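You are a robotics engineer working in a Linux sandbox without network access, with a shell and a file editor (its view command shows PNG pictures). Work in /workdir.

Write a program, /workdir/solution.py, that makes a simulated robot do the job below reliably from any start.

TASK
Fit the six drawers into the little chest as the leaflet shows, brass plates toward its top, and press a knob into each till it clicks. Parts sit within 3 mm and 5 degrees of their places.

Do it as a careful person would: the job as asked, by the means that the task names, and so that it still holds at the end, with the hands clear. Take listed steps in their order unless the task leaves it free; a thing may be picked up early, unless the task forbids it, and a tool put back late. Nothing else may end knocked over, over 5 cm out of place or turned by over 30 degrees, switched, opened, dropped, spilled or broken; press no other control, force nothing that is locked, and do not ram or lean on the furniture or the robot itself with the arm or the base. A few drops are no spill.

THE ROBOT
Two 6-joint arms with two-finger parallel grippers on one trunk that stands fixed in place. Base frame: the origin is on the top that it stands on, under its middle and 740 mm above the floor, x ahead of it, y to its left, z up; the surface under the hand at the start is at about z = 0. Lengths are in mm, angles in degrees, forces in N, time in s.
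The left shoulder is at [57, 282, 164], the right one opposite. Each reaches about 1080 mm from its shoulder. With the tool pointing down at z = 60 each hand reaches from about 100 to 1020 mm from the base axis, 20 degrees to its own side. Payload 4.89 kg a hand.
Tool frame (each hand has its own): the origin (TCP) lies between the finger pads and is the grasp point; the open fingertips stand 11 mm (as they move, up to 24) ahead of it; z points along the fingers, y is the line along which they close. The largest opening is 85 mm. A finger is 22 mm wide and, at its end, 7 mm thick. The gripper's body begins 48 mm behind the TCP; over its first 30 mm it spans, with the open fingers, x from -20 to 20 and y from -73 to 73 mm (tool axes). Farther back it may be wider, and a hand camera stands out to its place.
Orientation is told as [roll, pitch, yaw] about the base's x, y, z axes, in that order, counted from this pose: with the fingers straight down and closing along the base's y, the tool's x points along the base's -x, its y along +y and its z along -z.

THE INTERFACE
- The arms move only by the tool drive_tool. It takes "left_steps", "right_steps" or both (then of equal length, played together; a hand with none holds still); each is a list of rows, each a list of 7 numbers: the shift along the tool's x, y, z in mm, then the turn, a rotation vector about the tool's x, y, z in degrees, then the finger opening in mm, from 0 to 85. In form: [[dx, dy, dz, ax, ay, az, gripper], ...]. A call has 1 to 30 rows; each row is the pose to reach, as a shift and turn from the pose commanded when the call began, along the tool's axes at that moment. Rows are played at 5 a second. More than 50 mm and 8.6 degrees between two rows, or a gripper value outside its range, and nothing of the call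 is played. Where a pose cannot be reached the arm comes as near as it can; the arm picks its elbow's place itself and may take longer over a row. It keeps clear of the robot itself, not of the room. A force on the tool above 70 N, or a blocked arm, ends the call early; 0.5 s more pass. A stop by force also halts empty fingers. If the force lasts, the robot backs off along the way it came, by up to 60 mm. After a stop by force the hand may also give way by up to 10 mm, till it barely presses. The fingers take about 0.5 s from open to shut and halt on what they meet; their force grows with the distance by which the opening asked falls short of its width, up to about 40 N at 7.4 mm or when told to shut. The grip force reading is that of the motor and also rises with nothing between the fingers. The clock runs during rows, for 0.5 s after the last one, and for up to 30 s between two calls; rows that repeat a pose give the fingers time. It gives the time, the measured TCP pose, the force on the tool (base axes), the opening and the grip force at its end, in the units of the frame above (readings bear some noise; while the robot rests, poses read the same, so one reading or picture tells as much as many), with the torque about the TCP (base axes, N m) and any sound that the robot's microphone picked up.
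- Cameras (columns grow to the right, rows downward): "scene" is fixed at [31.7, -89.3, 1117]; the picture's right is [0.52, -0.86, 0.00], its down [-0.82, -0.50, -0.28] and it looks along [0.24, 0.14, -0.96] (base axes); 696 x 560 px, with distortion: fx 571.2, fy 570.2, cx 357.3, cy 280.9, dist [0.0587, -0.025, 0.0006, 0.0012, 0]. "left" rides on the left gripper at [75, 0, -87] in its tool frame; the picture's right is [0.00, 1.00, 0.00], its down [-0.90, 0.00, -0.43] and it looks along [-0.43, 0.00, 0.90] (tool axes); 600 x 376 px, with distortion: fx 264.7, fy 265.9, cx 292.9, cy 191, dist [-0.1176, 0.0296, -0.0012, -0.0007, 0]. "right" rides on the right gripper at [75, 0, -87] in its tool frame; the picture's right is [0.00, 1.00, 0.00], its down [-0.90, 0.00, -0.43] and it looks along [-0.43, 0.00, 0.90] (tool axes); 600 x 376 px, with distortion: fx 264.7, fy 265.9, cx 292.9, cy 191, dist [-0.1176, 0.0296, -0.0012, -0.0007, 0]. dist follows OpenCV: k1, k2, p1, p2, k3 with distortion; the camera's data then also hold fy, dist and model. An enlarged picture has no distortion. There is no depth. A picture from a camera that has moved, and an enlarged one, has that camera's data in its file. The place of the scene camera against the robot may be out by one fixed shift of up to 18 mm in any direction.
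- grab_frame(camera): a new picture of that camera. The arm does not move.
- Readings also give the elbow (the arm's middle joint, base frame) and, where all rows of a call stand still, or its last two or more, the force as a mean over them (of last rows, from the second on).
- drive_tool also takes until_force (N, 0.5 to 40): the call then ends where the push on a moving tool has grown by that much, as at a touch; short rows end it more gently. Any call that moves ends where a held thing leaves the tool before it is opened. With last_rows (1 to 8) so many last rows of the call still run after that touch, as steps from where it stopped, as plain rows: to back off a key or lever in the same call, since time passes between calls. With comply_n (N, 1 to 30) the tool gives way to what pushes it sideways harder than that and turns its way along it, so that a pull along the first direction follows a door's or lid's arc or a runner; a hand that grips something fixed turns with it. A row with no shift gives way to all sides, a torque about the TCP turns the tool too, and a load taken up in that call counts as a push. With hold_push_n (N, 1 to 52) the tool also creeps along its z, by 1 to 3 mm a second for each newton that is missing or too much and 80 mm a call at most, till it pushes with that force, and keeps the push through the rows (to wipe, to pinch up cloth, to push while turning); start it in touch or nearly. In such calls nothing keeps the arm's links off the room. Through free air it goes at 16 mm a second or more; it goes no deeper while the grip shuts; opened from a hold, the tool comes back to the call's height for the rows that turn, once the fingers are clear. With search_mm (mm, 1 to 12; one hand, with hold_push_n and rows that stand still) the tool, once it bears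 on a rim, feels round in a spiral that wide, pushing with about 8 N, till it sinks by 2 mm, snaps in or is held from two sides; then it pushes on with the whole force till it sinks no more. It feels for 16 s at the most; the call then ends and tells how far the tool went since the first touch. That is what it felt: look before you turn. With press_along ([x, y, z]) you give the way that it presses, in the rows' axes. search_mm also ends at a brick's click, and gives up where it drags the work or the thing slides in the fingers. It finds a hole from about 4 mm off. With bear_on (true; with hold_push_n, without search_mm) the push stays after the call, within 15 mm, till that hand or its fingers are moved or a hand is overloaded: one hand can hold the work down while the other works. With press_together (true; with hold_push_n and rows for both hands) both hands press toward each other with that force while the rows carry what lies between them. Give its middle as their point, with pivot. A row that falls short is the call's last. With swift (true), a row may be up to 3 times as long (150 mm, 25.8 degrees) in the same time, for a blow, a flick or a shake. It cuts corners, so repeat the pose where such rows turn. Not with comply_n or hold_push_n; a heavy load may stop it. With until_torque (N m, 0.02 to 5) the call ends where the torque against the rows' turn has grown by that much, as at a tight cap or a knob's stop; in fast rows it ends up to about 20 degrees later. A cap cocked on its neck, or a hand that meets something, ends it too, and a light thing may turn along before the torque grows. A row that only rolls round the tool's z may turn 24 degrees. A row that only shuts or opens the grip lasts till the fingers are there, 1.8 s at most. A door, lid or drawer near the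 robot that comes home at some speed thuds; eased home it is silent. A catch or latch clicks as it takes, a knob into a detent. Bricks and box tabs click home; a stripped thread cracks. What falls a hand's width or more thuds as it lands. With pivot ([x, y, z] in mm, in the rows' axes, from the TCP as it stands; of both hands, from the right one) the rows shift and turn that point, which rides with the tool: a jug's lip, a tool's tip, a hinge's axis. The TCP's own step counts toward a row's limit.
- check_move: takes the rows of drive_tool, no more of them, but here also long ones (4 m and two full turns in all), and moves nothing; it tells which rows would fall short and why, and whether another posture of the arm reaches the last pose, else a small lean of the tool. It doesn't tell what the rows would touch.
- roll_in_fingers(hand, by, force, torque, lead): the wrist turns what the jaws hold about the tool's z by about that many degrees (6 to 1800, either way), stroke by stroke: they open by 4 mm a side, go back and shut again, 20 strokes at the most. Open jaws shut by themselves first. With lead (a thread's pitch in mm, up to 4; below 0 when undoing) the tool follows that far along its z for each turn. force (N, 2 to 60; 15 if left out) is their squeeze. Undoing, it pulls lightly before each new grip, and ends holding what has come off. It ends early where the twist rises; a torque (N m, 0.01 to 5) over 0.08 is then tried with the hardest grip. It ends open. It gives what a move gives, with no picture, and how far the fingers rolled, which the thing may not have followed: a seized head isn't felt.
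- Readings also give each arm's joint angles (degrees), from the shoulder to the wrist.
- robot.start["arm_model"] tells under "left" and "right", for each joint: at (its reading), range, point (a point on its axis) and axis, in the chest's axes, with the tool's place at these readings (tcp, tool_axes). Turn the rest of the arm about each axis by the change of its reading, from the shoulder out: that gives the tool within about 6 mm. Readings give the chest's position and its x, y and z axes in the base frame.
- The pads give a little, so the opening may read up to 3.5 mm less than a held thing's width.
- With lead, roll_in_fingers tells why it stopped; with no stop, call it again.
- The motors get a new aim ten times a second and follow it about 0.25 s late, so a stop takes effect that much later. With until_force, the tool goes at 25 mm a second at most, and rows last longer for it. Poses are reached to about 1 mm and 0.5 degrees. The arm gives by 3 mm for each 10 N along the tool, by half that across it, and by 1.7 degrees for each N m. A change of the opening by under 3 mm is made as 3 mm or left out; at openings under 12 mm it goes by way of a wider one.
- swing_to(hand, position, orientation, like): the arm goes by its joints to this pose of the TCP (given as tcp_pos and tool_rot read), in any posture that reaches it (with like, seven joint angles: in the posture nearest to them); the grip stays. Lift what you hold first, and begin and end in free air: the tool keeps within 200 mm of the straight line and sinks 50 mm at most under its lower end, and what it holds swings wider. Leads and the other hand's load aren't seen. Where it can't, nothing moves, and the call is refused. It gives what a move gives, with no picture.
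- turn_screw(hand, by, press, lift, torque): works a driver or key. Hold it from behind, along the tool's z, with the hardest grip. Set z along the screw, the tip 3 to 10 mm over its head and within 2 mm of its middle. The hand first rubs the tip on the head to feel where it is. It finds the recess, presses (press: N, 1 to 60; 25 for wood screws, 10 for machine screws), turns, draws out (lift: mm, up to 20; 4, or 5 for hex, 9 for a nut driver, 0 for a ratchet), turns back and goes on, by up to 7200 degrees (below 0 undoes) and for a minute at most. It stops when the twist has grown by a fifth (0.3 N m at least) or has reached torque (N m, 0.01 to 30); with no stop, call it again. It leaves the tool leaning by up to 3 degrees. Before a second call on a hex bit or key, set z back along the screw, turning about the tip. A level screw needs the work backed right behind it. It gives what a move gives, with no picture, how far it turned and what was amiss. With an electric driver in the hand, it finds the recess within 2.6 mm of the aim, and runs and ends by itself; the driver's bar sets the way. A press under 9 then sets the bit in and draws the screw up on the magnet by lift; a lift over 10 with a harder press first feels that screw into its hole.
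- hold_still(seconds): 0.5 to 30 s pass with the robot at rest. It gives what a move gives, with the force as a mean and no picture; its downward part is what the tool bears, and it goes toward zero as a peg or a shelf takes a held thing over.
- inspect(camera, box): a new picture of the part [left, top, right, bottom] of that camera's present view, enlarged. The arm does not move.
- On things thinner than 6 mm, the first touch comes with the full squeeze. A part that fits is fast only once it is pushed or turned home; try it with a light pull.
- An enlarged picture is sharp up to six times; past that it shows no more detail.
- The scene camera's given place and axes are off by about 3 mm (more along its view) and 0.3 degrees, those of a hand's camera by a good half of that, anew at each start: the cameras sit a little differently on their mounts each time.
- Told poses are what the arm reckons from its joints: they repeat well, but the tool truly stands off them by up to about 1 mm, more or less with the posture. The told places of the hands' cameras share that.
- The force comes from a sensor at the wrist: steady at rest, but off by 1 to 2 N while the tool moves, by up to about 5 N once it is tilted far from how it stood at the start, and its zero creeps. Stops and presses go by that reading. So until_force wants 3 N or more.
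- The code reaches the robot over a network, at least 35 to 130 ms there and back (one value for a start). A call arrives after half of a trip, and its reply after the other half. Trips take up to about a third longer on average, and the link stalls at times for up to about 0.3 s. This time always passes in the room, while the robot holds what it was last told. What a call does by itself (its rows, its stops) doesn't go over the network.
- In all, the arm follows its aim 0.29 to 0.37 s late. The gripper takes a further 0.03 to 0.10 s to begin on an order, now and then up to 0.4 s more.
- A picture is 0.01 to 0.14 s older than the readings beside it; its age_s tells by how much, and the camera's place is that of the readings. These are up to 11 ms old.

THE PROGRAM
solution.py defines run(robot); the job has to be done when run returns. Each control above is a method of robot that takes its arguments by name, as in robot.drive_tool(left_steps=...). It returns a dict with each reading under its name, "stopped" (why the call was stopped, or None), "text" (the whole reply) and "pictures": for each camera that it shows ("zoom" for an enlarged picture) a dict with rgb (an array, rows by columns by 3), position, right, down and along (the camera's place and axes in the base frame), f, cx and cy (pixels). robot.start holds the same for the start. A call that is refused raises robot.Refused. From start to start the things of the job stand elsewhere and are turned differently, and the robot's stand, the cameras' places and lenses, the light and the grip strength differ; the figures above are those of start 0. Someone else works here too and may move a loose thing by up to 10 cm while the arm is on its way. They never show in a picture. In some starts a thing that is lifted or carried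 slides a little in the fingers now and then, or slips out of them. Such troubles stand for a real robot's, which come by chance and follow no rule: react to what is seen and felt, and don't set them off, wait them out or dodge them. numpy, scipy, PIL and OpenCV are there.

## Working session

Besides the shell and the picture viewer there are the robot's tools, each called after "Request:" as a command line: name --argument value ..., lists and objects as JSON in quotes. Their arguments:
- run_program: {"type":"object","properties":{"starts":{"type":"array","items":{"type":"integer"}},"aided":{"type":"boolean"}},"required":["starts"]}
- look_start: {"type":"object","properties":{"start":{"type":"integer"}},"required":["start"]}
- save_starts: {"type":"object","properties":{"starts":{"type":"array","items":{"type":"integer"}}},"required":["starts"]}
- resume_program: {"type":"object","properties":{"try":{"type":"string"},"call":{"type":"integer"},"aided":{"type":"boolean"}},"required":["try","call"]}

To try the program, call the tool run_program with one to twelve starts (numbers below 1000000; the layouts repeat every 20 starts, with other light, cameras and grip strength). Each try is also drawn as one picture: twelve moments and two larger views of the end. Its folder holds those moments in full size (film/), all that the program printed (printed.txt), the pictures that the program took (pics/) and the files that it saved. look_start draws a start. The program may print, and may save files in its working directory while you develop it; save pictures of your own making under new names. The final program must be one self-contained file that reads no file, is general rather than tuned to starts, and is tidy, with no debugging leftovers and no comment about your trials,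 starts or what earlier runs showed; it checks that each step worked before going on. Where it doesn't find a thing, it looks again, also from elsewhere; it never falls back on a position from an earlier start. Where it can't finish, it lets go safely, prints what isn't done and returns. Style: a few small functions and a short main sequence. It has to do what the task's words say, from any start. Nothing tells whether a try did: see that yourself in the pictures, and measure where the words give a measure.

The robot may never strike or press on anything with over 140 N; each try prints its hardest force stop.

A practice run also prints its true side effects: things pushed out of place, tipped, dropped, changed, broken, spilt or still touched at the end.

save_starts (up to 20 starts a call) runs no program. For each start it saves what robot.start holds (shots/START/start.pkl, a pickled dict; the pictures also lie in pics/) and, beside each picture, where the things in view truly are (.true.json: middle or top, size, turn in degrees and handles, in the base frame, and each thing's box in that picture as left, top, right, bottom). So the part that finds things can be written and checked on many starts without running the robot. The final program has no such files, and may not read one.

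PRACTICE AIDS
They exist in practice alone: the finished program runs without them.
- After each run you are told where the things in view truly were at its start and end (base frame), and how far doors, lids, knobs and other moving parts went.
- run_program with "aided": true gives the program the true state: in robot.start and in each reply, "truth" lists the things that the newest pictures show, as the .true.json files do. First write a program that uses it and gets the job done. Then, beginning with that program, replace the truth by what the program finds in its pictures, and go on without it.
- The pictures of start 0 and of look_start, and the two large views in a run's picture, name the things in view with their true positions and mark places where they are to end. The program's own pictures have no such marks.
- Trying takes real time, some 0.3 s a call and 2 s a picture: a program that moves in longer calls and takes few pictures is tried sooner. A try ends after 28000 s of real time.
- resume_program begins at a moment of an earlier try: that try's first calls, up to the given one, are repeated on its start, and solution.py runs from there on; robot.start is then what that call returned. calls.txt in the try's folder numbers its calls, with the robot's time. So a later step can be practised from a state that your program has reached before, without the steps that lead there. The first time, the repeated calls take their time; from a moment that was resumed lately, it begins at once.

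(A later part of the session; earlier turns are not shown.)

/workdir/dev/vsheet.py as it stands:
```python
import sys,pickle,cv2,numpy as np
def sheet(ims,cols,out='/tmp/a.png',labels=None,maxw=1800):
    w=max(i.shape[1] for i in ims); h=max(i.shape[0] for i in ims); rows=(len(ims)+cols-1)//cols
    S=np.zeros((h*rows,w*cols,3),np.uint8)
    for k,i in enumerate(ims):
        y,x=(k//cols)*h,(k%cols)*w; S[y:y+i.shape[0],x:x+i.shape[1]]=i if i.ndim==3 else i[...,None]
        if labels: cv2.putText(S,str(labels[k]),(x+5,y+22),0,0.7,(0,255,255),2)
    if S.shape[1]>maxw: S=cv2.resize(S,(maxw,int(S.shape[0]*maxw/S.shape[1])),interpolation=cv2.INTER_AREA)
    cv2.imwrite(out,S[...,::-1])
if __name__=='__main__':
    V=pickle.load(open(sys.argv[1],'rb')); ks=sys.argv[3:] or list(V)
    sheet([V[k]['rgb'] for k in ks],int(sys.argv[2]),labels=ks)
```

```bash
cd /workdir && cat dev/p3.py dev/p4.py
```

```text
# ---------------------------------------------------------------- finding things

def spot_chest(views):
    """The chest's rough pose, from its bright rim round six dark cells and the cornice on its top side."""
    best, pose = 0, None
    for view, yaw in product(views, range(-20, 21, 4)):
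        pattern = np.zeros((200, 140), np.float32)
        fill(pattern, block((-57, 57), (-93, 93), [0])[:, :2] + (70, 100), 1)
        fill(pattern, block((57, 65), (-99, 99), [0])[:, :2] + (70, 100), 1)
        for cell in CELLS:
            fill(pattern, carry(cell, CELL)[:, :2] + (70, 100), 0)
        plane = shift(*view.at_height(np.array(view.rgb.shape[1::-1]) / 2, RIM_Z)) @ turn(z=yaw)
        white = view.flattened(view.shares['grey'] * view.rgb[..., 1] ** 2, plane, (400, 600))
        white[::2, ::2] += 500      # keeps blank areas from matching
        for half_turn, template in ((0, pattern), (180, pattern[::-1, ::-1].copy())):
            _, match, _, (x, y) = cv2.minMaxLoc(cv2.matchTemplate(white, template, cv2.TM_CCOEFF_NORMED))
            if match > max(best, 0.5):
                best, pose = match, plane @ shift(x + 70 - 200, y + 100 - 300) @ turn(z=half_turn)
    return pose


def read_panel(view, sheet):
    """From the leaflet's view of the chest from above: the colours in the order of CELLS, and its middle.

    The sheet's x runs up the leaflet and its y to the reader's left; it need only be roughly placed.
    """
    size = (260, 600)
    paint = view.flattened(sum(view.shares[colour] for colour in PAINTS), sheet, size) > 0.4
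    tints = view.flattened(view.tints, sheet, size)
    _, _, patches, _ = cv2.connectedComponentsWithStats(cv2.morphologyEx(np.uint8(paint), cv2.MORPH_CLOSE, np.ones((7, 7))))
    for x, y, high, wide, area in sorted(patches[1:], key=lambda patch: -patch[4]):
        if not (1.45 < wide / high < 1.9 and 70 < wide < 160 and area > 0.75 * high * wide):
            continue
        seen = []
        for cell in CELLS:
            across, down = (np.arange(-0.35, 0.36, 0.05) + cell[axis, 3] / pitch for axis, pitch in ((0, 53.5), (1, 59.5)))
            patch = tints[np.ix_(np.int32(y + wide * (0.5 + down / 3)), np.int32(x + high * (0.5 + across / 2)))]
            seen.append(np.median(patch, axis=(0, 1)))

        def misfit(colours):
            return norm(np.array(seen) - [PAINTS[colour] for colour in colours], axis=1)

        colours = min(permutations(PAINTS), key=lambda colours: (misfit(colours) ** 2).sum())
        if misfit(colours).max() < 0.4:
            return colours, carry(sheet, [x + (high - size[0]) / 2, y + (wide - size[1]) / 2, 0])
    return None


def paint_mask(view, shape, pose):
    mask = np.zeros_like(view.free)
    for piece in shape.painted:
        fill(mask, view.project(carry(pose, piece)), 1)
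    for piece in shape.marks if from_front(view, pose) else shape.bare:
        fill(mask, view.project(carry(pose, piece)), 0)
    return mask * view.free


def overlap(views, colour, pose):
    """How well a part at this pose accounts for its colour in the views, from 0 to 1."""
    masks = [paint_mask(view, shape_of(colour), pose) for view in views]
    both = sum(np.vdot(mask, view.shares[colour]) for mask, view in zip(masks, views))
    either = sum(mask.sum() + view.shares[colour].sum() for mask, view in zip(masks, views)) - both
    return both / (either + 1)


def centroid(mask):
    moments = cv2.moments(mask)
    return np.array([moments['m10'], moments['m01']]) / max(moments['m00'], 1e-6)


def meeting_point(views, pixels):
    across = [np.eye(3) - np.outer(view.ray(pixel), view.ray(pixel)) for view, pixel in zip(views, pixels)]
    return np.linalg.solve(sum(across), sum(a @ view.camera[:3, 3] for a, view in zip(across, views)))


def nearest_patch(view, colour, point):
    """The pixel of the patch of this colour that is large and near to the point, or None."""
    size = shape_of(colour).size * view.scale(point)
    rated = [(area * np.exp(-(norm(pixel - view.project(point)) / (size + 25 * view.scale(point))) ** 2), tuple(pixel))
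             for pixel, area in view.blobs(colour)]
    merit, pixel = max(rated, default=(0, None))
    return np.array(pixel) if merit > 0.05 * size ** 2 else None


def woodiness(views, pose):
    """How much of a drawer's body, at this pose, is wood in the views."""
    wood = area = 0
    for view in views:
        mask = np.zeros_like(view.free)
        fill(mask, view.project(carry(pose, BODY)), 1)
        fill(mask, view.project(carry(pose, FRONT)), 0)
        wood, area = wood + np.vdot(mask, view.shares['wood']), area + np.vdot(mask, view.free)
    return (wood + 100) / (area + 100)


def attitudes(shape):
    """Orientations that cover all the ways a part can lie."""
    for slant in range(0, 181, 18):
        for way in np.arange(0, 360, 18 / max(np.sin(np.radians(slant)), 0.05)):
            for yaw in range(0, 1 if shape.round else 360, 18):
                yield turn(z=way) @ turn(y=slant) @ turn(z=yaw)


def rough_poses(cuts, colour):
    """Poses of all attitudes that put the part's paint where the cut-outs show it, the best first."""
    shape = shape_of(colour)
    aim = meeting_point(cuts, [centroid(cut.shares[colour]) for cut in cuts])
    poses = []
    for attitude in attitudes(shape):
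        pose = shift(*aim) @ attitude @ shift(z=-shape.middle)
        drawn = meeting_point(cuts, [centroid(paint_mask(cut, shape, pose)) for cut in cuts])
        poses.append(shift(*(aim - drawn)) @ pose)
    return sorted((pose for pose in poses if carry(pose, shape.points)[:, 2].min() > -0.3 * shape.size),
                  key=lambda pose: -overlap(cuts, colour, pose))


def solve_pose(views, colour, point):
    """The pose of the part that two or more views show near this point, and how well it fits."""
    shape = shape_of(colour)
    sights = [(view, pixel) for view in views if (pixel := nearest_patch(view, colour, point)) is not None]
    if len(sights) < 2:
        return None, 0
    middle = meeting_point(*zip(*sights))
    guesses = rough_poses([view.around(middle, 1.4 * shape.size, 64) for view in views], colour)[:5]
    cuts = [view.around(middle, 1.4 * shape.size, 160) for view in views]
    reaches = np.array([0.1, 0.05]) * shape.size
    guesses = [refine(cuts, colour, guess, reaches=reaches)[0] for guess in guesses]
    if shape is DRAWER:     # its front looks much the same turned over or turned round
        guesses.sort(key=lambda pose: -overlap(cuts, colour, pose))
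        guesses = [guess @ shift(z=shape.middle) @ turn(*half_turn) @ shift(z=-shape.middle)
                   for guess in guesses[:2] for half_turn in np.r_[np.zeros((1, 3)), 180 * np.eye(3)]]
    rated = []
    for guess in guesses:
        if carry(guess, shape.points)[:, 2].min() > -8 and overlap(cuts, colour, guess) > 0.25:
            pose, share = refine(views, colour, guess, reaches=(2.5, 1.5, 1), body='any')
            doubt = 0 if shape is KNOB else 0.2 * (1 - woodiness(views, pose))
            rated.append((pose, (share + overlap(cuts, colour, pose)) / 2 - doubt))
    return max(rated, key=lambda pair: pair[1], default=(None, 0))


# ---------------------------------------------------------------- the hands

OPEN = 85
WRIST = (0, 0, -242)        # where the last two joints' axes cross


class Setback(Exception):
    """A step didn't go as planned."""


def fingertip(opening):
    return np.sqrt(57 ** 2 - (opening / 2 - 6.2) ** 2) - 33


def finger_pieces(opening):
    tip, pieces = fingertip(opening), []
    for side in (-1, 1):
        def ys(inner, outer):
            return side * (opening / 2 + inner), side * (opening / 2 + outer)

        linkage = block((-20, 20), ys(0, 28), (-60, tip - 42))
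        linkage[::2, 1] = side * np.tile((10, 60 + 0.15 * opening), 2)
        pieces += [block((-8, 8), ys(0, 7.5), (tip - 3, tip)), block((-11, 11), ys(0, 7.5), (tip - 38, tip - 3)),
                   block((-8, 8), ys(7.5, 15), (tip - 42, tip - 7)), linkage]
    return pieces


def filled(piece, spacing):
    """Points all through a piece with eight corners."""
    points = piece.reshape(2, 2, 2, 3)
    for axis in range(3):
        first, last = np.split(points, 2, axis)
        shares = np.linspace(0, 1, 2 + int(norm(last - first, axis=3).max() / spacing))
        points = np.concatenate([first + share * (last - first) for share in shares], axis)
    return points.reshape(-1, 3)


@cache
def hand_points(opening):
    fingers = [filled(piece, 14 if piece[:, 2].min() < -50 else 7) for piece in finger_pieces(opening)]
    palm, camera = block((-20, 20), (-73, 73), (-78, -58)), block((45, 102), (-26, 26), (-118, -74))
    trunk = lathe(*((z, 46) for z in range(-78, -310, -25)))[::2]
    return np.concatenate(fingers + [filled(palm, 20), filled(camera, 14), trunk])


def camera_of(picture):
    pose = shift(*picture['position'])
    pose[:3, :3] = Rotation.from_matrix(np.c_[picture['right'], picture['down'], picture['along']]).as_matrix()
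    return pose


class Hand:
    def __init__(self, robot, side):
        self.robot, self.side, self.sign = robot, side, 1 if side == 'left' else -1
        self.base = np.array(robot.start['arm_model'][side]['point'][0][:2])
        self.rest = tool([*(self.base + (320, 100 * self.sign)), 320])
        self.read(robot.start)
        self.aim, self.landings, self.grip = self.pose, 0, OPEN     # the commanded pose and opening
        self.lens = robot.start['pictures'][side]
        self.mount = inv(self.pose) @ camera_of(self.lens)
        self.mount_error, self.cast = np.eye(4), np.zeros(2)
        self.load = self.held = None        # the part in the fingers and its pose in the tool's frame

    def read(self, reply):
        self.pose = shift(*reply[self.side + '_tcp_pos'])
        self.pose[:3, :3] = Rotation.from_euler('xyz', reply[self.side + '_tool_rot'], degrees=True).as_matrix()
        self.pose = self.pose @ DOWN
        self.opening, self.report = reply[self.side + '_opening'], reply['text']
        self.wrench = np.r_[reply[self.side + '_ft_force'], reply[self.side + '_ft_torque']]

    def radius(self, pose):
        return norm(carry(pose, WRIST)[:2] - self.base)

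    def heading(self, pose):
        """The way the arm points with the tool at this pose; the wrist is set off to one side."""
        offset = np.degrees(np.arcsin(134 / max(134, self.radius(pose))))
        return bearing(carry(pose, WRIST)[:2] - self.base) + self.sign * offset

    def yaw(self, pose):
        """The tool's yaw, counted so that the last joint is within half a turn of its middle."""
        _, _, z, w = Rotation.from_matrix((pose @ DOWN)[:3, :3]).as_quat()
        return self.heading(pose) + wrap(np.degrees(2 * np.arctan2(z, w)) - self.heading(pose))

    def points(self, pose, opening):
        """Points of the hand and of the wrist's joints."""
        sideways = turn(z=self.heading(pose))[:3, 1]
        outward = np.cross(sideways, -pose[:3, 2])
        joint = carry(pose, WRIST) - 100 * outward / norm(outward)
        housing = lathe(*((self.sign * z, 52) for z in range(-60, 190, 40)))[::3]
        housing = carry(shift(*joint) @ turn(z=self.heading(pose)) @ turn(x=-90), housing)
        return np.r_[carry(pose, hand_points(round(opening))), housing]

    def path(self, start, goals, stride, swing=8.3):
        """Poses through the goals, at most a stride and a swing apart."""
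        def numbers(pose):
            return np.r_[pose[:3, 3], self.yaw(pose), six_of(turn(z=-self.yaw(pose)) @ pose @ DOWN)[3:]]

        poses = []
        for first, last in pairwise(map(numbers, [start, *goals])):
            way = last - first
            count = int(max(norm(way[:3]) / stride, (abs(way[3]) + norm(way[4:])) / swing)) + 1
            poses += [shift(*at[:3]) @ turn(z=at[3]) @ turn(*at[4:]) @ DOWN
                      for at in np.linspace(first, last, count + 1)[1:]]
        return poses

    def rows(self, poses):
        return {self.side + '_steps': [[*six_of(inv(self.aim) @ pose).tolist(), float(self.grip)] for pose in poses]}

    def reaches(self, goals):
        try:
            return 'every row is in reach' in self.robot.check_move(**self.rows(self.path(self.aim, goals, 2000, 80)))
        except self.robot.Refused:
            return False

    def drive(self, poses, **feel):
        """Plays the poses; tells whether a touch ended the call. Any other stop is a setback."""
        reply = self.robot.drive_tool(**self.rows(poses), **feel)
        self.read(reply)
        note_drive(self, poses, reply, feel)
        error = six_of(inv(poses[-1]) @ self.pose)
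        if reply['stopped'] or 'hold_push_n' in feel or norm(error[:3]) > 2.5:
            self.aim, self.landings = self.pose, 0
        else:       # the commanded pose isn't told, so it is kept as a running mean of the landings
            self.landings = min(self.landings + 1, 6)
            self.aim = poses[-1] @ step(error / self.landings)
        if self.load and self.opening < 10:
            self.load = None
            raise Setback('a part slipped out of the fingers')
        if reply['stopped'] and not feel:
            raise Setback(reply['stopped'])
        return bool(reply['stopped'])

    def move(self, *goals):
        poses = self.path(self.aim, goals, 30 if self.load else 45) + [goals[-1]]
        for first in range(0, len(poses), 30):
            self.drive(poses[first:first + 30])

    def feel_to(self, goal, force):
        """Moves slowly toward the goal; tells whether something was in the way."""
        return self.drive(self.path(self.aim, [goal], 10), until_force=force)

    def jaws(self, opening):
        self.grip = opening
        self.drive([self.aim])

    def facing(self, point, distance, yaw, lean):
        """A tool pose from which the camera looks at the point; the yaw is counted from the way to it."""
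        pose = tool((0, 0, 0), bearing(point[:2] - self.base) + yaw, lean)
        return shift(*(point - carry(pose @ self.mount, (0, 0, distance)))) @ pose

    def picture(self, box):
        picture = self.robot.inspect(camera=self.side, box=[int(edge) for edge in box])['pictures']['zoom']
        view = View(np.float32(picture['rgb']), camera_of(picture) @ self.mount_error, picture['f'],
                    np.array([picture['cx'], picture['cy']]), self.cast,
                    [carry(self.pose, piece) for piece in finger_pieces(self.opening)])
        note_view(self, view)
        return view

    def view(self, point, half):
        """An enlarged picture that shows at least `half` mm all round the point."""
        local = carry(inv(self.pose @ self.mount), point)
        lens = self.lens
        matrix = np.array([[lens['f'], 0, lens['cx']], [0, lens['fy'], lens['cy']], [0, 0, 1]])
        pixel = cv2.projectPoints(local[None], np.zeros(3), np.zeros(3), matrix, np.array(lens['dist']))[0].ravel()
        middle = np.array(lens['rgb'].shape[1::-1]) / 2
        extent = middle * np.clip(half * lens['f'] / local[2] / middle[1], 1 / 6, 1)
        pixel = np.clip(pixel, extent, 2 * middle - extent)
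        return self.picture([*(pixel - extent), *(pixel + extent)])
```

```bash
cd /workdir && sed -n 1,330p dev/p5.py
```

```text
# ---------------------------------------------------------------- the bench

@dataclass(eq=False)
class Part:
    colour: str
    pose: np.ndarray        # where it rests, or last rested
    clicked: bool = False

    @property
    def shape(self):
        return shape_of(self.colour)

    def pieces(self, pose):
        return [carry(pose, piece) for piece in self.shape.painted + self.shape.bare]


@cache
def part_points(shape):
    return shape.points[::3] if shape is KNOB else np.r_[filled(FRONT, 12), filled(BODY, 14)]


class Bench:
    """What is known to be where, and the moves and looks that keep clear of it."""

    def __init__(self, robot):
        self.hands = [Hand(robot, 'left'), Hand(robot, 'right')]
        self.chest = self.sheet = None
        self.loose, self.fitted = [], []

    def obstacles(self, but=None):
        """(pose, piece) of everything that stands on the table."""
        things = [(part.pose, part.shape.points) for part in self.loose + self.fitted if part is not but]
        if self.chest is not None:
            things += [(self.chest, piece) for piece in FIXTURES]
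        if self.sheet is not None:      # with the wall behind it
            things += [(self.sheet, SHEET), (level(self.sheet), block((165, 600), (-2000, 2000), (-100, 2000)))]
        return things

    def clearance(self, points, but=None):
        gap = points[:, 2].min()
        for pose, piece in self.obstacles(but):
            local = (points - pose[:3, 3]) @ pose[:3, :3]
            gap = min(gap, np.maximum(piece.min(axis=0) - local, local - piece.max(axis=0)).max(axis=1).min())
        return gap

    def nearest_hands(self, point):
        return sorted(self.hands, key=lambda hand: norm(point[:2] - hand.base))

    def take(self, hand):
        """Gets the other hand out of this one's way."""
        for other in self.hands:
            if other is not hand:
                self.park(other)
        return hand

    def park(self, hand):
        if norm(hand.aim[:3, 3] - hand.rest[:3, 3]) > 10:
            self.travel(hand, hand.rest, OPEN)

    def route(self, hand, start, goal, load=None, held=None):
        """Up, across at the lowest height that is clear, and down. It bends round the arm's own base."""
        across = [start, goal]
        nearest = min(hand.path(start, [goal], 40), key=hand.radius)
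        if hand.radius(nearest) < min(240, hand.radius(start) - 5, hand.radius(goal) - 5):
            away = carry(nearest, WRIST)[:2] - hand.base
            across.insert(1, shift(*away * (280 / norm(away) - 1)) @ nearest)
        lowest = max(start[2, 3], goal[2, 3], 0 if load else 205)
        for height in np.arange(lowest, lowest + 260, 15):
            way = [shift(z=height - pose[2, 3]) @ pose for pose in across]
            poses = way[:1] + hand.path(way[0], way[1:], 25, 15)
            points = [hand.points(pose, OPEN if load is None else 60) for pose in poses]
            points += [carry(pose @ held, part_points(load.shape)) for pose in poses if load]
            if self.clearance(np.concatenate(points), load) > 12:
                break
        return way + [goal]

    def travel(self, hand, goal, opening=None):
        way = self.route(hand, hand.aim, goal, hand.load, hand.held)
        if opening is not None and hand.aim[2, 3] < 150:
            hand.move(way.pop(0))
        hand.grip = hand.grip if opening is None else opening
        hand.move(*way)
        if norm(hand.pose[:3, 3] - goal[:3, 3]) > 4:
            raise Setback('the arm fell short')

    def views(self, hand, point, distance, half, stances):
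        """Views of the point from those stances (yaw, lean) that can be reached and that differ."""
        ways = []
        for stance in stances:
            pose = hand.facing(point, distance, *stance)
            way = (pose @ hand.mount)[:3, 2]
            if any(way @ other > 0.94 for other in ways) or hand.radius(pose) < 200:
                continue
            if self.clearance(hand.points(pose, OPEN)) > 25 and self.take(hand).reaches(self.route(hand, hand.aim, pose)):
                self.travel(hand, pose, OPEN)
                ways.append(way)
                yield hand.view(point, half)

    def overview(self, hand):
        """Two pictures of this hand's half of the table."""
        self.travel(self.take(hand), tool([385, 25 + 305 * hand.sign, 420], lean=10), OPEN)
        return [hand.picture(box) for box in ([0, 20, 330, 228], [270, 20, 600, 228])]

    def surveys(self):
        """Pictures of the whole table at first, then closer ones of one area after another."""
        yield [view for hand in self.hands[::-1] for view in self.overview(hand)]
        for x, y in product((330, 140, 500), (0, -270, 270, -540, 540, 800)):
            point = np.array([x, y, 30.0])
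            stances = [(0, 15), (0, 35), (60, 35), (-60, 35), (0, 55), (0, 0)]
            yield list(islice(chain(*(self.views(hand, point, 340, 150, stances) for hand in self.nearest_hands(point))), 1))


def find_chest(bench):
    """Finds the chest, and sets each camera's colours and mount by looking at it from three sides."""
    for hand in bench.hands:
        hand.move(placed_at(hand.aim, [*hand.aim[:2, 3], 400]))
    seen = []
    for hand in bench.hands:
        views = bench.overview(hand)
        hand.cast = colour_cast(views)
        seen += [replace(view, cast=hand.cast) for view in views]
    for views in chain([seen], bench.surveys()):
        rough = spot_chest(views)
        note('rough chest', rough)
        if rough is not None and all(calibrate(bench, hand, rough) for hand in bench.hands[::-1]):
            return seen
    raise Setback('the chest was not found')


def calibrate(bench, hand, rough):
    stances = [(0, 25), (85, 0), (-85, 0), (0, 0), (60, 40), (-60, 40)]
    views = list(islice(bench.views(hand, rough[:3, 3], 240, 100, stances), 3))
    if len(views) < 2:
        return False
    rough, _, _ = refine_chest(views[:1], rough, CELLS, [5, 5, 0, 0, 0, 3] + [0] * 6, (8, 4, 2))
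    chest, error, share = refine_chest(views, rough, CELLS, (4, 4, 0.3, 0, 0, 2, 3, 3, 3, 0.3, 0.3, 0.3), (7, 4, 2, 1, 1))
    note('calibrate', hand.side, chest, error, share)
    if share < 0.7:
        return False
    hand.mount_error = hand.mount_error @ error
    bench.chest = chest if bench.chest is None else chest @ step(six_of(inv(chest) @ bench.chest) / 2)
    return True


def read_leaflet(bench):
    """The drawers' colours in the order of CELLS. The leaflet stands beyond the board."""
    foot = np.array([carry(bench.chest, BOARD)[:, 0].max() + 17, bench.chest[1, 3], 0])
    sheet = shift(*foot) @ turn(y=-SHEET_SLOPE) @ shift(x=100)
    for distance, y in product((400, 330), (-130, 0, -260, 130)):
        plane = sheet @ shift(y=y)
        for hand in bench.nearest_hands(plane[:3, 3]):
            for view in bench.views(hand, plane[:3, 3], distance, 0.38 * distance, [(0, -15), (-20 * hand.sign, 5)]):
                if panel := read_panel(view, plane):
                    bench.sheet = placed_at(sheet, view.at_height(view.project(panel[1]), PANEL_Z))
                    note('leaflet', panel[0], bench.sheet)
                    return panel[0]
    raise Setback('the leaflet could not be read')


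def sightings(bench, views, colour):
    """(view, pixel, point) of patches that may be such a part, the likeliest first."""
    height, whole, least = (41, 320, 0.25) if colour == 'knob' else (65, 2900, 0.08)
    rated = []
    for view in views:
        printed = np.zeros_like(view.free)
        fill(printed, view.project(carry(bench.sheet, SHEET)), 1)
        for pixel, area in view.blobs(colour):
            point = view.at_height(pixel, height)
            share = area / view.scale(point) ** 2 / whole
            if least < share < 2.5 and point[0] < bench.sheet[0, 3] + 120:
                rated.append((min(share, 1 / share) - printed[int(pixel[1]), int(pixel[0])], view, pixel, point))
    return [entry[1:] for entry in sorted(rated, key=lambda entry: -entry[0])]


def settled(bench, colour, pose):
    """The pose made exact where the part stands upright; a knob's y axis is made level."""
    if colour != 'knob':
        return level(pose) if tilt(pose) < 4 else pose
    holes = [bench.chest @ slot for slot in SLOTS] + [part.pose @ KNOB_IN_DRAWER for part in bench.fitted]
    if any(norm(hole[:2, 3] - pose[:2, 3]) < 4 and abs(hole[2, 3] - pose[2, 3]) < 4 for hole in holes):
        return shift(*pose[:3, 3])
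    return shift(*pose[:3, 3]) @ turn(z=bearing(pose[:, 2])) @ turn(y=tilt(pose))


def examine(bench, colour, point):
    """Looks at a place from several sides; the pose of the part of this colour there, or None."""
    stances = [(65, 0), (-65, 0), (0, 48), (0, 25), (0, -5), (70, 45), (-70, 45), (140, 0), (-140, 0)]
    distance, half = (200, 55) if colour == 'knob' else (240, 95)
    views, best = [], (None, 0.55)
    for view in islice(chain(*(bench.views(hand, point, distance, half, stances)
                               for hand in bench.nearest_hands(point))), 4):
        views.append(view)
        if len(views) > 1:
            pose, fit = solve_pose(views[-3:], colour, point)
            note('examine', colour, point, len(views), pose, fit)
            best = (pose, fit) if fit > best[1] - 0.05 else best
            if fit > 0.8 and (len(views) > 2 or tilt(pose) < 4) or len(views) > 2 and fit == 0:
                break
    return None if best[0] is None else settled(bench, colour, best[0])


def find_parts(bench, first_views=None):
    """Learns afresh where the loose parts are."""
    def lacking(colour):
        return sum(part.colour == colour for part in bench.loose + bench.fitted) < (6 if colour == 'knob' else 1)

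    bench.loose, tried = [], []
    for views in chain([first_views] if first_views else [], bench.surveys()):
        for colour in [*PAINTS, 'knob']:
            looks = 0
            for view, pixel, point in sightings(bench, views, colour):
                def shows(place, within):
                    return norm(view.project(place) - pixel) < within * view.scale(place)

                known = [part.pose[:3, 3] for part in bench.loose + bench.fitted if part.colour == colour]
                known += [place for other, place in tried if other == colour]
                if not lacking(colour) or looks > 2 or any(shows(place, 15) for place in known):
                    continue
                slots = [bench.chest @ slot for slot in SLOTS if colour == 'knob']
                pose = next((slot for slot in slots if shows(slot[:3, 3], 10)), None)
                if pose is None:
                    pose, looks = examine(bench, colour, point), looks + 1
                if pose is None or any(norm(pose[:3, 3] - place) < 12 for place in known):
                    tried.append((colour, point))
                else:
                    bench.loose.append(Part(colour, pose))
        note('found', [(part.colour, part.pose) for part in bench.loose])
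        if not any(map(lacking, [*PAINTS, 'knob'])):
            return


# ---------------------------------------------------------------- choosing a grip

@dataclass(eq=False)
class Grip:
    pose: np.ndarray    # of the tool, in the part's frame
    width: float
    lean: float
    cost: float


@cache
def grips(shape):
    # z on the part, depth of the fingertips beyond it, offset toward the camera, widths by yaw, leans, cost
    front = {0: 57, 90: 51, 180: 57, 270: 51}
    head = dict.fromkeys(range(0, 360, 30), 20)
    kinds = ([(-5, 9, 0, front, range(-110, 111, 5), 0), (-5, 3.5, 0, front, range(-30, 31, 5), 40),
              (-58, 8, 0, {0: 51, 180: 51}, range(90, 271, 5), 40)] if shape is DRAWER else
             [(0, 7.5, 0, head, range(-180, 180, 5), 0), (0, 5, 4, head, range(-180, 180, 5), 10)])
    return [Grip(tool((0, 0, z), yaw, lean) @ shift(offset, 0, depth - fingertip(width)), width, wrap(lean), cost)
            for z, depth, offset, widths, leans, cost in kinds for yaw, width in widths.items() for lean in leans]


def strain(hand, pose):
    """How awkward a tool pose is for this arm."""
    twist = abs(hand.yaw(pose) - hand.heading(pose))
    if tilt(pose @ DOWN) > 63 or twist > 170 or hand.radius(pose) < 205:
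        return np.inf
    return tilt(pose @ DOWN) + twist / 15 + max(0, 240 - hand.radius(pose)) + norm(pose[:2, 3] - hand.base) / 8


def picks(bench, part, pose, leans):
    """(cost, hand, grip) of the ways to take the part at this pose with a lean in that range."""
    ways = [(grip.cost + strain(hand, grasp), hand, grip) for grip in grips(part.shape) for hand in bench.hands
            if leans[0] <= grip.lean <= leans[1] and (grasp := pose @ grip.pose)[2, 2] < -0.45
            and abs(grasp[2, 1]) < (0.2 if part.shape.round else 0.7)]
    for cost, hand, grip in sorted((way for way in ways if way[0] < np.inf), key=lambda way: way[0]):
        way_in = [hand.points(pose @ grip.pose @ shift(z=-back), grip.width + 12) for back in (0, 25, 50)]
        if (gap := bench.clearance(np.concatenate(way_in), part)) > 1.5:
            yield cost + 6 * max(0, 6 - gap), hand, grip


def resting_poses(bench, part, attitudes):
    """(cost, pose) of the part in these attitudes on free spots of the board."""
    spots = [carry(bench.chest, (x, y, BOARD_Z - RIM_Z)) for x in range(50, 201, 30) for y in range(-360, 361, 30)]
    spots.sort(key=lambda spot: norm(spot - part.pose[:3, 3]))
    for room in (105, 75, 50):
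        disc = lathe(*((6, radius) for radius in range(room, 0, -15)))
        for spot in islice((spot for spot in spots if bench.clearance(spot + disc, part) > 3), 0, 18, 6):
            for attitude, yaw in product(attitudes, range(0, 360, 30)):
                pose = turn(z=yaw) @ attitude
                points = carry(pose, part.shape.points)
                yield 105 - room, shift(*(spot - (*points[:, :2].mean(axis=0), points[:, 2].min()))) @ pose


def stages(bench, part, home):
    """(leans, goals): the part goes home if a grip allows it, else upright, else on its side."""
    if part.shape is KNOB:
        yield (-40, 35), [(0, home @ turn(z=yaw)) for yaw in range(0, 360, 30)]
        sides = [turn(y=90)]
    else:
        yield (-10, 30), [(0, home)]
        yield (-40, 45), list(resting_poses(bench, part, [np.eye(4)]))
        sides = [turn(y=90), turn(y=-90), turn(x=90), turn(x=-90)]
    yield (-180, 180), list(resting_poses(bench, part, sides))


def plan(bench, part, home):
    """A hand, a grip and a goal for the part's next move."""
    for leans, goals in stages(bench, part, home):
        options = [(cost + extra + strain(hand, goal @ grip.pose), hand, grip, goal)
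                   for cost, hand, grip in islice(picks(bench, part, part.pose, leans), 40)
                   for extra, goal in goals if (goal @ grip.pose)[2, 2] < -0.45]
        usable = []
        for cost, hand, grip, goal in sorted(options, key=lambda option: option[0]):
            drop = release_height(bench, hand, part, goal @ grip.pose, grip.width)
            if cost < np.inf and drop <= (18 if goal is home else 0) and (
                    tilt(goal) < 45 or any(picks(bench, part, goal, (-40, 40)))):
                usable.append((cost + 2 * drop, hand, grip, goal))
            if len(usable) >= 40 or cost == np.inf:
                break
        for cost, hand, grip, goal in sorted(usable, key=lambda option: option[0]):
            grasp, release = part.pose @ grip.pose, shift(z=16 * (goal is home)) @ goal @ grip.pose
            hover, lifted = grasp @ shift(z=-50), drawn_out(part, grasp)
            way = bench.route(bench.take(hand), hand.aim, hover) + [grasp, lifted]
            if hand.reaches(way + bench.route(hand, lifted, shift(z=70) @ release, part, inv(grip.pose)) + [release]):
                note('plan', part.colour, hand.side, grip.width, grip.lean, grip.cost, cost, grasp, release, goal)
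                return hand, grip, goal
    raise Setback('no grip was found')


def release_height(bench, hand, part, pose, width):
    """How far above this tool pose the fingers have room to let go."""
    points = hand.points(pose, width + 7)
    return next((rise for rise in (0, 3, 6, 9, 12, 16, 18) if bench.clearance(points + (0, 0, rise), part) > 1.4), 99)


def drawn_out(part, grasp):
```

```bash
cd /workdir && sed -n 330,800p dev/p5.py; cat dev/hooks.py; cat dev/off.py
```

```text
def drawn_out(part, grasp):
    """The tool's pose after the first lift, which runs along the part's axis in case it is in a cell or a hole."""
    way = part.pose[:3, 2] if tilt(part.pose) < 45 else np.array([0, 0, 1])
    return shift(*way * (15 if part.shape is KNOB else 65)) @ grasp


# ---------------------------------------------------------------- handling

def pick_up(bench, hand, part, grip):
    bench.travel(hand, part.pose @ grip.pose @ shift(z=-50), grip.width + 12)
    view = hand.view(part.pose[:3, 3], 15 + 1.3 * part.shape.size)
    lean = 0.3 if tilt(part.pose) < 1 else 3
    pose, share = refine([view], part.colour, part.pose, (2, 2, 0.7, lean, lean, 3))
    note('hover', part.colour, six_of(inv(part.pose) @ pose), share)
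    if share < 0.5 or norm(pose[:3, 3] - part.pose[:3, 3]) > 5:
        raise Setback('a part is not where it was')
    grasp = placed_at(part.pose, pose[:3, 3]) @ grip.pose if part.shape.round else pose @ grip.pose
    hand.move(grasp @ shift(z=-32))
    if hand.feel_to(grasp, 6):
        raise Setback('the fingers met something on the way in')
    hand.jaws(0)
    if abs(hand.opening - grip.width) > 4:
        raise Setback('the fingers did not close on the part')
    hand.load, hand.held = part, inv(grip.pose)
    hand.move(drawn_out(part, grasp))


def measure_load(hand, view=None):
    """Finds anew how the part sits in the fingers, between which it can slide and swing."""
    part, guess = hand.load, hand.pose @ hand.held
    view = view or hand.view(carry(guess, (0, 0, -0.5 * part.shape.size)), 1.6 * part.shape.size)
    spread = (3, 0.7, 3, 0.3, 4, 0.3) if part.shape is KNOB else (3, 1, 3, 1, 3, 1)
    enough = 0.55 if part.shape is KNOB else 0.75
    best = guess, 0
    for pitch, slide in product((0, 12, -12, 25, -25), (0, 6, -6)):
        frame = placed_at(hand.pose, carry(guess, (0, 0, part.shape.middle)))
        start = frame @ shift(z=slide) @ turn(y=pitch) @ inv(frame) @ guess
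        fit = refine([view], part.colour, start, spread, (5, 2.5, 1.5, 1), 'wood', hand.pose)
        best = max(best, fit, key=lambda pair: pair[1])
        if best[1] > enough:
            break
    note('load', part.colour, six_of(inv(guess) @ best[0]), best[1], pitch, slide)
    if best[1] < 0.6 * enough:
        raise Setback('the part in the fingers could not be made out')
    hand.held = inv(hand.pose) @ best[0]


def let_go(hand):
    part, hand.load = hand.load, None
    part.pose = hand.pose @ hand.held
    hand.jaws(min(OPEN, hand.opening + 7))
    hand.move(hand.aim @ shift(z=-55))


def set_down(bench, hand, goal):
    bench.travel(hand, shift(z=15) @ goal @ inv(hand.held))
    with suppress(Setback):
        measure_load(hand)
        hand.move(shift(z=8) @ goal @ inv(hand.held))
    if hand.load:
        hand.feel_to(shift(z=-1) @ goal @ inv(hand.held), 3)
        let_go(hand)


def look_past_load(bench, hand, goal, rise, back, target, half):
    """Holds the part above and beside its goal; a view of the target, with the part masked out."""
    above = shift(z=rise) @ goal @ inv(hand.held)
    bench.travel(hand, shift(*-back * level(above)[:3, 0]) @ above)
    view = hand.view(target, half)
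    measure_load(hand, view if hand.load.shape is KNOB else None)
    return replace(view, blockers=view.blockers + hand.load.pieces(hand.pose @ hand.held))


def insert_drawer(bench, hand, cell):
    home = bench.chest @ cell @ DRAWER_IN_CELL
    view = look_past_load(bench, hand, home, 82, 60, (bench.chest @ cell)[:3, 3], 45)
    view = replace(view, blockers=view.blockers + [carry(part.pose, FRONT) for part in bench.fitted])
    seen, _, share = refine_chest([view], bench.chest @ cell, [np.eye(4)], [2, 2, 0.3, 0, 0, 1] + [0] * 6)
    note('cell', six_of(inv(bench.chest @ cell) @ seen), share)
    home = seen @ DRAWER_IN_CELL if share > 0.5 else home
    for _ in range(5):
        hand.move(shift(z=78) @ home @ inv(hand.held))
        measure_load(hand)
        seat = home @ inv(hand.held)
        hand.move(shift(z=65) @ seat)
        before = hand.wrench
        note('aimed', six_of(inv(home) @ hand.pose @ hand.held), carry(inv(home) @ hand.pose @ hand.held, (0, 0, -72)))
        if not hand.feel_to(shift(z=52) @ seat, 4) or hand.pose[2, 3] < seat[2, 3] + 58:
            hand.feel_to(shift(z=release_height(bench, hand, hand.load, seat, hand.opening)) @ seat, 15)
            return let_go(hand)
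        torque = (hand.wrench - before)[3:5]        # its way tells which edge of the drawer met the rim
        note('RIM', hand.wrench - before)
        home = shift(*np.array([torque[1], -torque[0]]) * 0.9 / (norm(torque) + 1e-3)) @ home
    raise Setback('a drawer would not enter its cell')


def insert_knob(bench, hand, goal, drawer):
    knob = hand.load
    for _ in range(3):
        view = look_past_load(bench, hand, goal, 26, 16, drawer.pose[:3, 3] + (0, 0, 12), 42)
        knobs = [carry(part.pose, HEAD) for part in bench.fitted if part.shape is KNOB]
        seen, share = refine([replace(view, blockers=view.blockers + knobs)], drawer.colour, drawer.pose,
                             (1.5, 1.5, 0.3, 0, 0, 1), (3, 1.5, 1))
        note('hole', six_of(inv(drawer.pose) @ seen), share)
        goal = placed_at(goal, ((seen if share > 0.4 else drawer.pose) @ KNOB_IN_DRAWER)[:3, 3])
        seat = goal @ inv(hand.held)
        hand.move(shift(z=16) @ seat, shift(z=10) @ seat)
        hand.drive([hand.aim] * 5, hold_push_n=25, search_mm=4, press_along=(-hand.aim[2, :3]).tolist())
        knob.clicked = 'heard: snap' in hand.report
        note('pressed', knob.clicked, six_of(inv(seat) @ hand.pose))
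        if not knob.clicked:
            measure_load(hand)
        if knob.clicked or (hand.pose @ hand.held)[2, 3] < goal[2, 3] + 4.5:
            return let_go(hand)
    raise Setback('a knob would not enter its hole')


def seen_at(hand, part, home):
    """The pose of a part that was just let go at its home, or None if it isn't there."""
    view = hand.view(home[:3, 3], 10 + 1.2 * part.shape.size)
    spread = (1, 1, 2, 1, 1, 0) if part.shape is KNOB else (1, 1, 2, 0.3, 0.3, 1)
    pose, share = refine([view], part.colour, home, spread, (3, 1.5, 1))
    note('seen', part.colour, six_of(inv(home) @ pose), share)
    return pose if share > (0.5 if part.shape is KNOB else 0.7) else None


def has_entered(part, home):
    off = six_of(inv(home) @ part.pose)
    if part.shape is KNOB:
        return norm(off[:2]) < 3 and abs(off[2]) < 5 and tilt(part.pose) < 20
    return norm(off[:2]) < 4 and off[2] < 55 and norm(off[3:]) < 5


def is_home(part, home):
    return has_entered(part, home) and (part.clicked if part.shape is KNOB else part.pose[2, 3] < home[2, 3] + 1.8)


def push_home(bench, part, home):
    """Presses on a part that stands in its cell or hole with the tips of the shut fingers."""
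    hand = bench.take(bench.nearest_hands(home[:3, 3])[0])
    top, force = part.shape.points[:, 2].max(), 35 if part.shape is KNOB else 20
    touch = tool(part.pose[:3, 3] + (0, 0, top + fingertip(0)), hand.heading(tool(home[:3, 3])))
    bench.travel(hand, shift(z=6) @ touch, 0)
    firm = hand.feel_to(shift(z=home[2, 3] - part.pose[2, 3] - force / 2) @ touch, force)
    note('PUSHED', firm, 'snap' in hand.report, hand.pose[2, 3] - touch[2, 3])
    part.clicked = 'heard: snap' in hand.report or firm and hand.pose[2, 3] - top - fingertip(0) < home[2, 3] + 1
    hand.move(shift(z=55) @ touch)
    hand.jaws(50)
    return hand


def bring(bench, part, home, insert):
    """Moves the part one stage nearer to its home. Returns the hand that did it."""
    hand, grip, goal = plan(bench, part, home)
    pick_up(bench, hand, part, grip)
    if norm(goal[:3, 3] - home[:3, 3]) < 1:
        insert(hand, goal)
    else:
        set_down(bench, hand, goal)
    return hand


def make_safe(bench):
    """Puts back what is held and draws the hands up."""
    for hand in bench.hands:
        with suppress(Setback):
            if hand.load:
                set_down(bench, hand, hand.load.pose)
        with suppress(Setback):
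            if hand.aim[2, 3] < 200 and not hand.load:
                hand.jaws(min(OPEN, max(hand.grip, hand.opening + 7)))
                hand.move(hand.aim @ shift(z=-40))


def fit(bench, colour, home, insert):
    """Gets a part of this colour home, whatever befalls it on the way. Returns it, or None."""
    for _ in range(9):
        try:
            parts = [part for part in bench.loose if part.colour == colour]
            if not parts:
                raise Setback('a part is missing')
            part = min(parts, key=lambda part: (not has_entered(part, home), part.pose[2, 3] < RIM_Z, part.pose[1, 3]))
            hand = push_home(bench, part, home) if has_entered(part, home) else bring(bench, part, home, insert)
            pose = seen_at(hand, part, home) if has_entered(part, home) else None
            pose = examine(bench, colour, part.pose[:3, 3]) if pose is None else pose
            if pose is None:
                raise Setback('a part is not where it was let go')
            part.pose = pose
            if is_home(part, home):
                part.pose = level(placed_at(pose, [*pose[:2, 3], home[2, 3]]))
                bench.loose.remove(part)
                bench.fitted.append(part)
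                return part
        except Setback as setback:
            note('SETBACK', colour, setback)
            make_safe(bench)
            with suppress(Setback):
                find_parts(bench)
    return None


def assemble(bench):
    first_views = find_chest(bench)
    colours = read_leaflet(bench)
    find_parts(bench, first_views)
    drawers = []
    for colour, cell in zip(colours, CELLS):
        drawer = fit(bench, colour, bench.chest @ cell @ DRAWER_IN_CELL, lambda hand, _: insert_drawer(bench, hand, cell))
        if drawer:
            drawers.append(drawer)
        else:
            print(f'Not done: the {colour} drawer is not in its cell.')
    for drawer in sorted(drawers, key=lambda part: part.pose[1, 3]):
        if not fit(bench, 'knob', drawer.pose @ KNOB_IN_DRAWER, lambda hand, goal: insert_knob(bench, hand, goal, drawer)):
            print(f'Not done: the {drawer.colour} drawer has no knob.')


def run(robot):
    bench = Bench(robot)
    try:
        assemble(bench)
    except (Setback, robot.Refused) as trouble:
        print(f'Not done: the chest is not assembled, as {trouble}.')
    make_safe(bench)
    for hand in bench.hands:
        with suppress(Setback):
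            bench.park(hand)


# ================================================================ development hooks
import pickle, time, traceback
VIEWS = []
CLOCK = [0]


def fmt(x):
    if isinstance(x, np.ndarray) and x.shape == (4, 4):
        if x[2, 2] < -0.3:
            return '<%s yaw %.0f tilt %.0f>' % (fmt(x[:3, 3]), bearing(x[:, 1]) - 90, tilt(x @ DOWN)) + ('' if tilt(x @ DOWN) < 1 else 'v')
        return '<%s>' % fmt(six_of(x)) if tilt(x) < 8 else '<%s tilt %.0f to %.0f xz %.2f>' % (fmt(x[:3, 3]), tilt(x), bearing(x[:, 2]), x[2, 0])
    if isinstance(x, (np.ndarray, list, tuple)):
        return '[' + ' '.join(fmt(v) for v in x) + ']'
    if isinstance(x, (float, np.floating)):
        return ('%.2f' if abs(x) < 1 else '%.1f') % x
    return str(x)


def note(*a):
    with open('log.txt', 'a') as f:
        print('#', *map(fmt, a), 'v%d' % (len(VIEWS) - 1), file=f)


def note_drive(hand, poses, reply, feel):
    extra = [l for l in reply['text'].split('\n') if not l.startswith(('left_', 'right_', 'chest ', 'clock', hand.side + ' joints'))]
    with open('log.txt', 'a') as f:
        print(' ', hand.side[0], reply['clock'], fmt(hand.pose), 'err', fmt(hand.pose[:3, 3] - poses[-1][:3, 3]), 'F', fmt(hand.wrench[:3]), 'o', hand.opening,
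              *(['feel'] if feel else []), extra or '', file=f)


def note_view(hand, view):
    VIEWS.append(dict(jpg=cv2.imencode('.png', np.uint8(view.rgb))[1], camera=view.camera, focal=view.focal, centre=view.centre, cast=view.cast,
                      blockers=view.blockers, tool=hand.pose, side=hand.side, held=hand.held if hand.load else None, opening=hand.opening))


real_run = run


def run(robot):
    t0 = time.process_time()
    try:
        real_run(robot)
    except Exception:
        print(traceback.format_exc()[-900:])
    finally:
        pickle.dump(VIEWS, open('views.pkl', 'wb'))
        lines = open('log.txt').read().split('\n')
        print('cpu %.0f' % (time.process_time() - t0), 'views', len(VIEWS), *[l[2:70] + ';' for l in lines if l.startswith(('# SETBACK', '# RIM', '# PUSHED'))][:8])
import pickle,sys,time
sys.path.insert(0,'/workdir/dev')
from vsheet import sheet
for f in('p1','p2','p3'):
    try: exec(open(f'/workdir/dev/{f}.py').read())
    except FileNotFoundError: pass
np.set_printoptions(precision=1,suppress=True,linewidth=200)
def tip(o): return 24-57+np.sqrt(57**2-(o/2-6.2)**2)
def fingers(o):
    t=tip(o); out=[]
    for s in(-1,1):
        out+=[block((-11,11),(s*o/2,s*(o/2+7.5)),(t-38,t)),block((-8,8),(s*(o/2+7),s*(o/2+15)),(t-38,t-7)),
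              np.r_[block((-18,18),(s*(o/2),s*(o/2+26)),[t-42]),block((-20,20),(s*10,s*65),[-60])]]
    return out+[block((-35,35),(-45,45),(-90,-58))]
def mkview(p,cast=(0,0)):
    C=np.eye(4); C[:3,:3]=Rotation.from_matrix(np.c_[p['right'],p['down'],p['along']]).as_matrix(); C[:3,3]=p['position']
    v=View(p['rgb'].astype(np.float32),C,p['f'],np.array([p['cx'],p['cy']]),np.array(cast),[carry(p['tool'],b) for b in fingers(p['opening'])])
    v.p=p; return v
def truth0(s):
    import json,glob
    out=[]
    for f in glob.glob(f'/workdir/shots/{s%20}/pics/*.true.json'):
        j=json.load(open(f)); out+=j if isinstance(j,list) else [v for x in j.values() if isinstance(x,list) for v in x]
    return out
def load(s):
    V=pickle.load(open('/workdir/runs/008_start2/data.pkl' if s==2 else f'/workdir/runs/009_start{s}/data.pkl','rb'))
    c={side:colour_cast([mkview(V[f'survey_{side}{k}']) for k in(0,1)]) for side in('left','right')}
    W={k:mkview(p,c[p['side']]) for k,p in V.items()}
    ch=[t['centre'] for t in truth0(s) if 'board' in t['name']]
    return W,shift(ch[0][0]-75.5,ch[0][1],86)
def truepose(t):
    T=shift(*t['centre'])@turn(z=t['yaw']+90)
    return T@shift(z=36 if 'drawer' in t['name'] else 7.5)
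def draw(v,items,gamma=0.75):
    im=(255*(v.rgb/255)**gamma).astype(np.uint8).copy(); im[v.free<0.5]//=2
    for pose,pieces,col in items:
        for pc in pieces:
            h=cv2.convexHull(np.rint(v.project(carry(pose,pc))*16).astype(np.int32)); cv2.polylines(im,[h],True,col,1,cv2.LINE_AA,4)
    return im
STARTS=(2,21,32,57,40,43,66)
```

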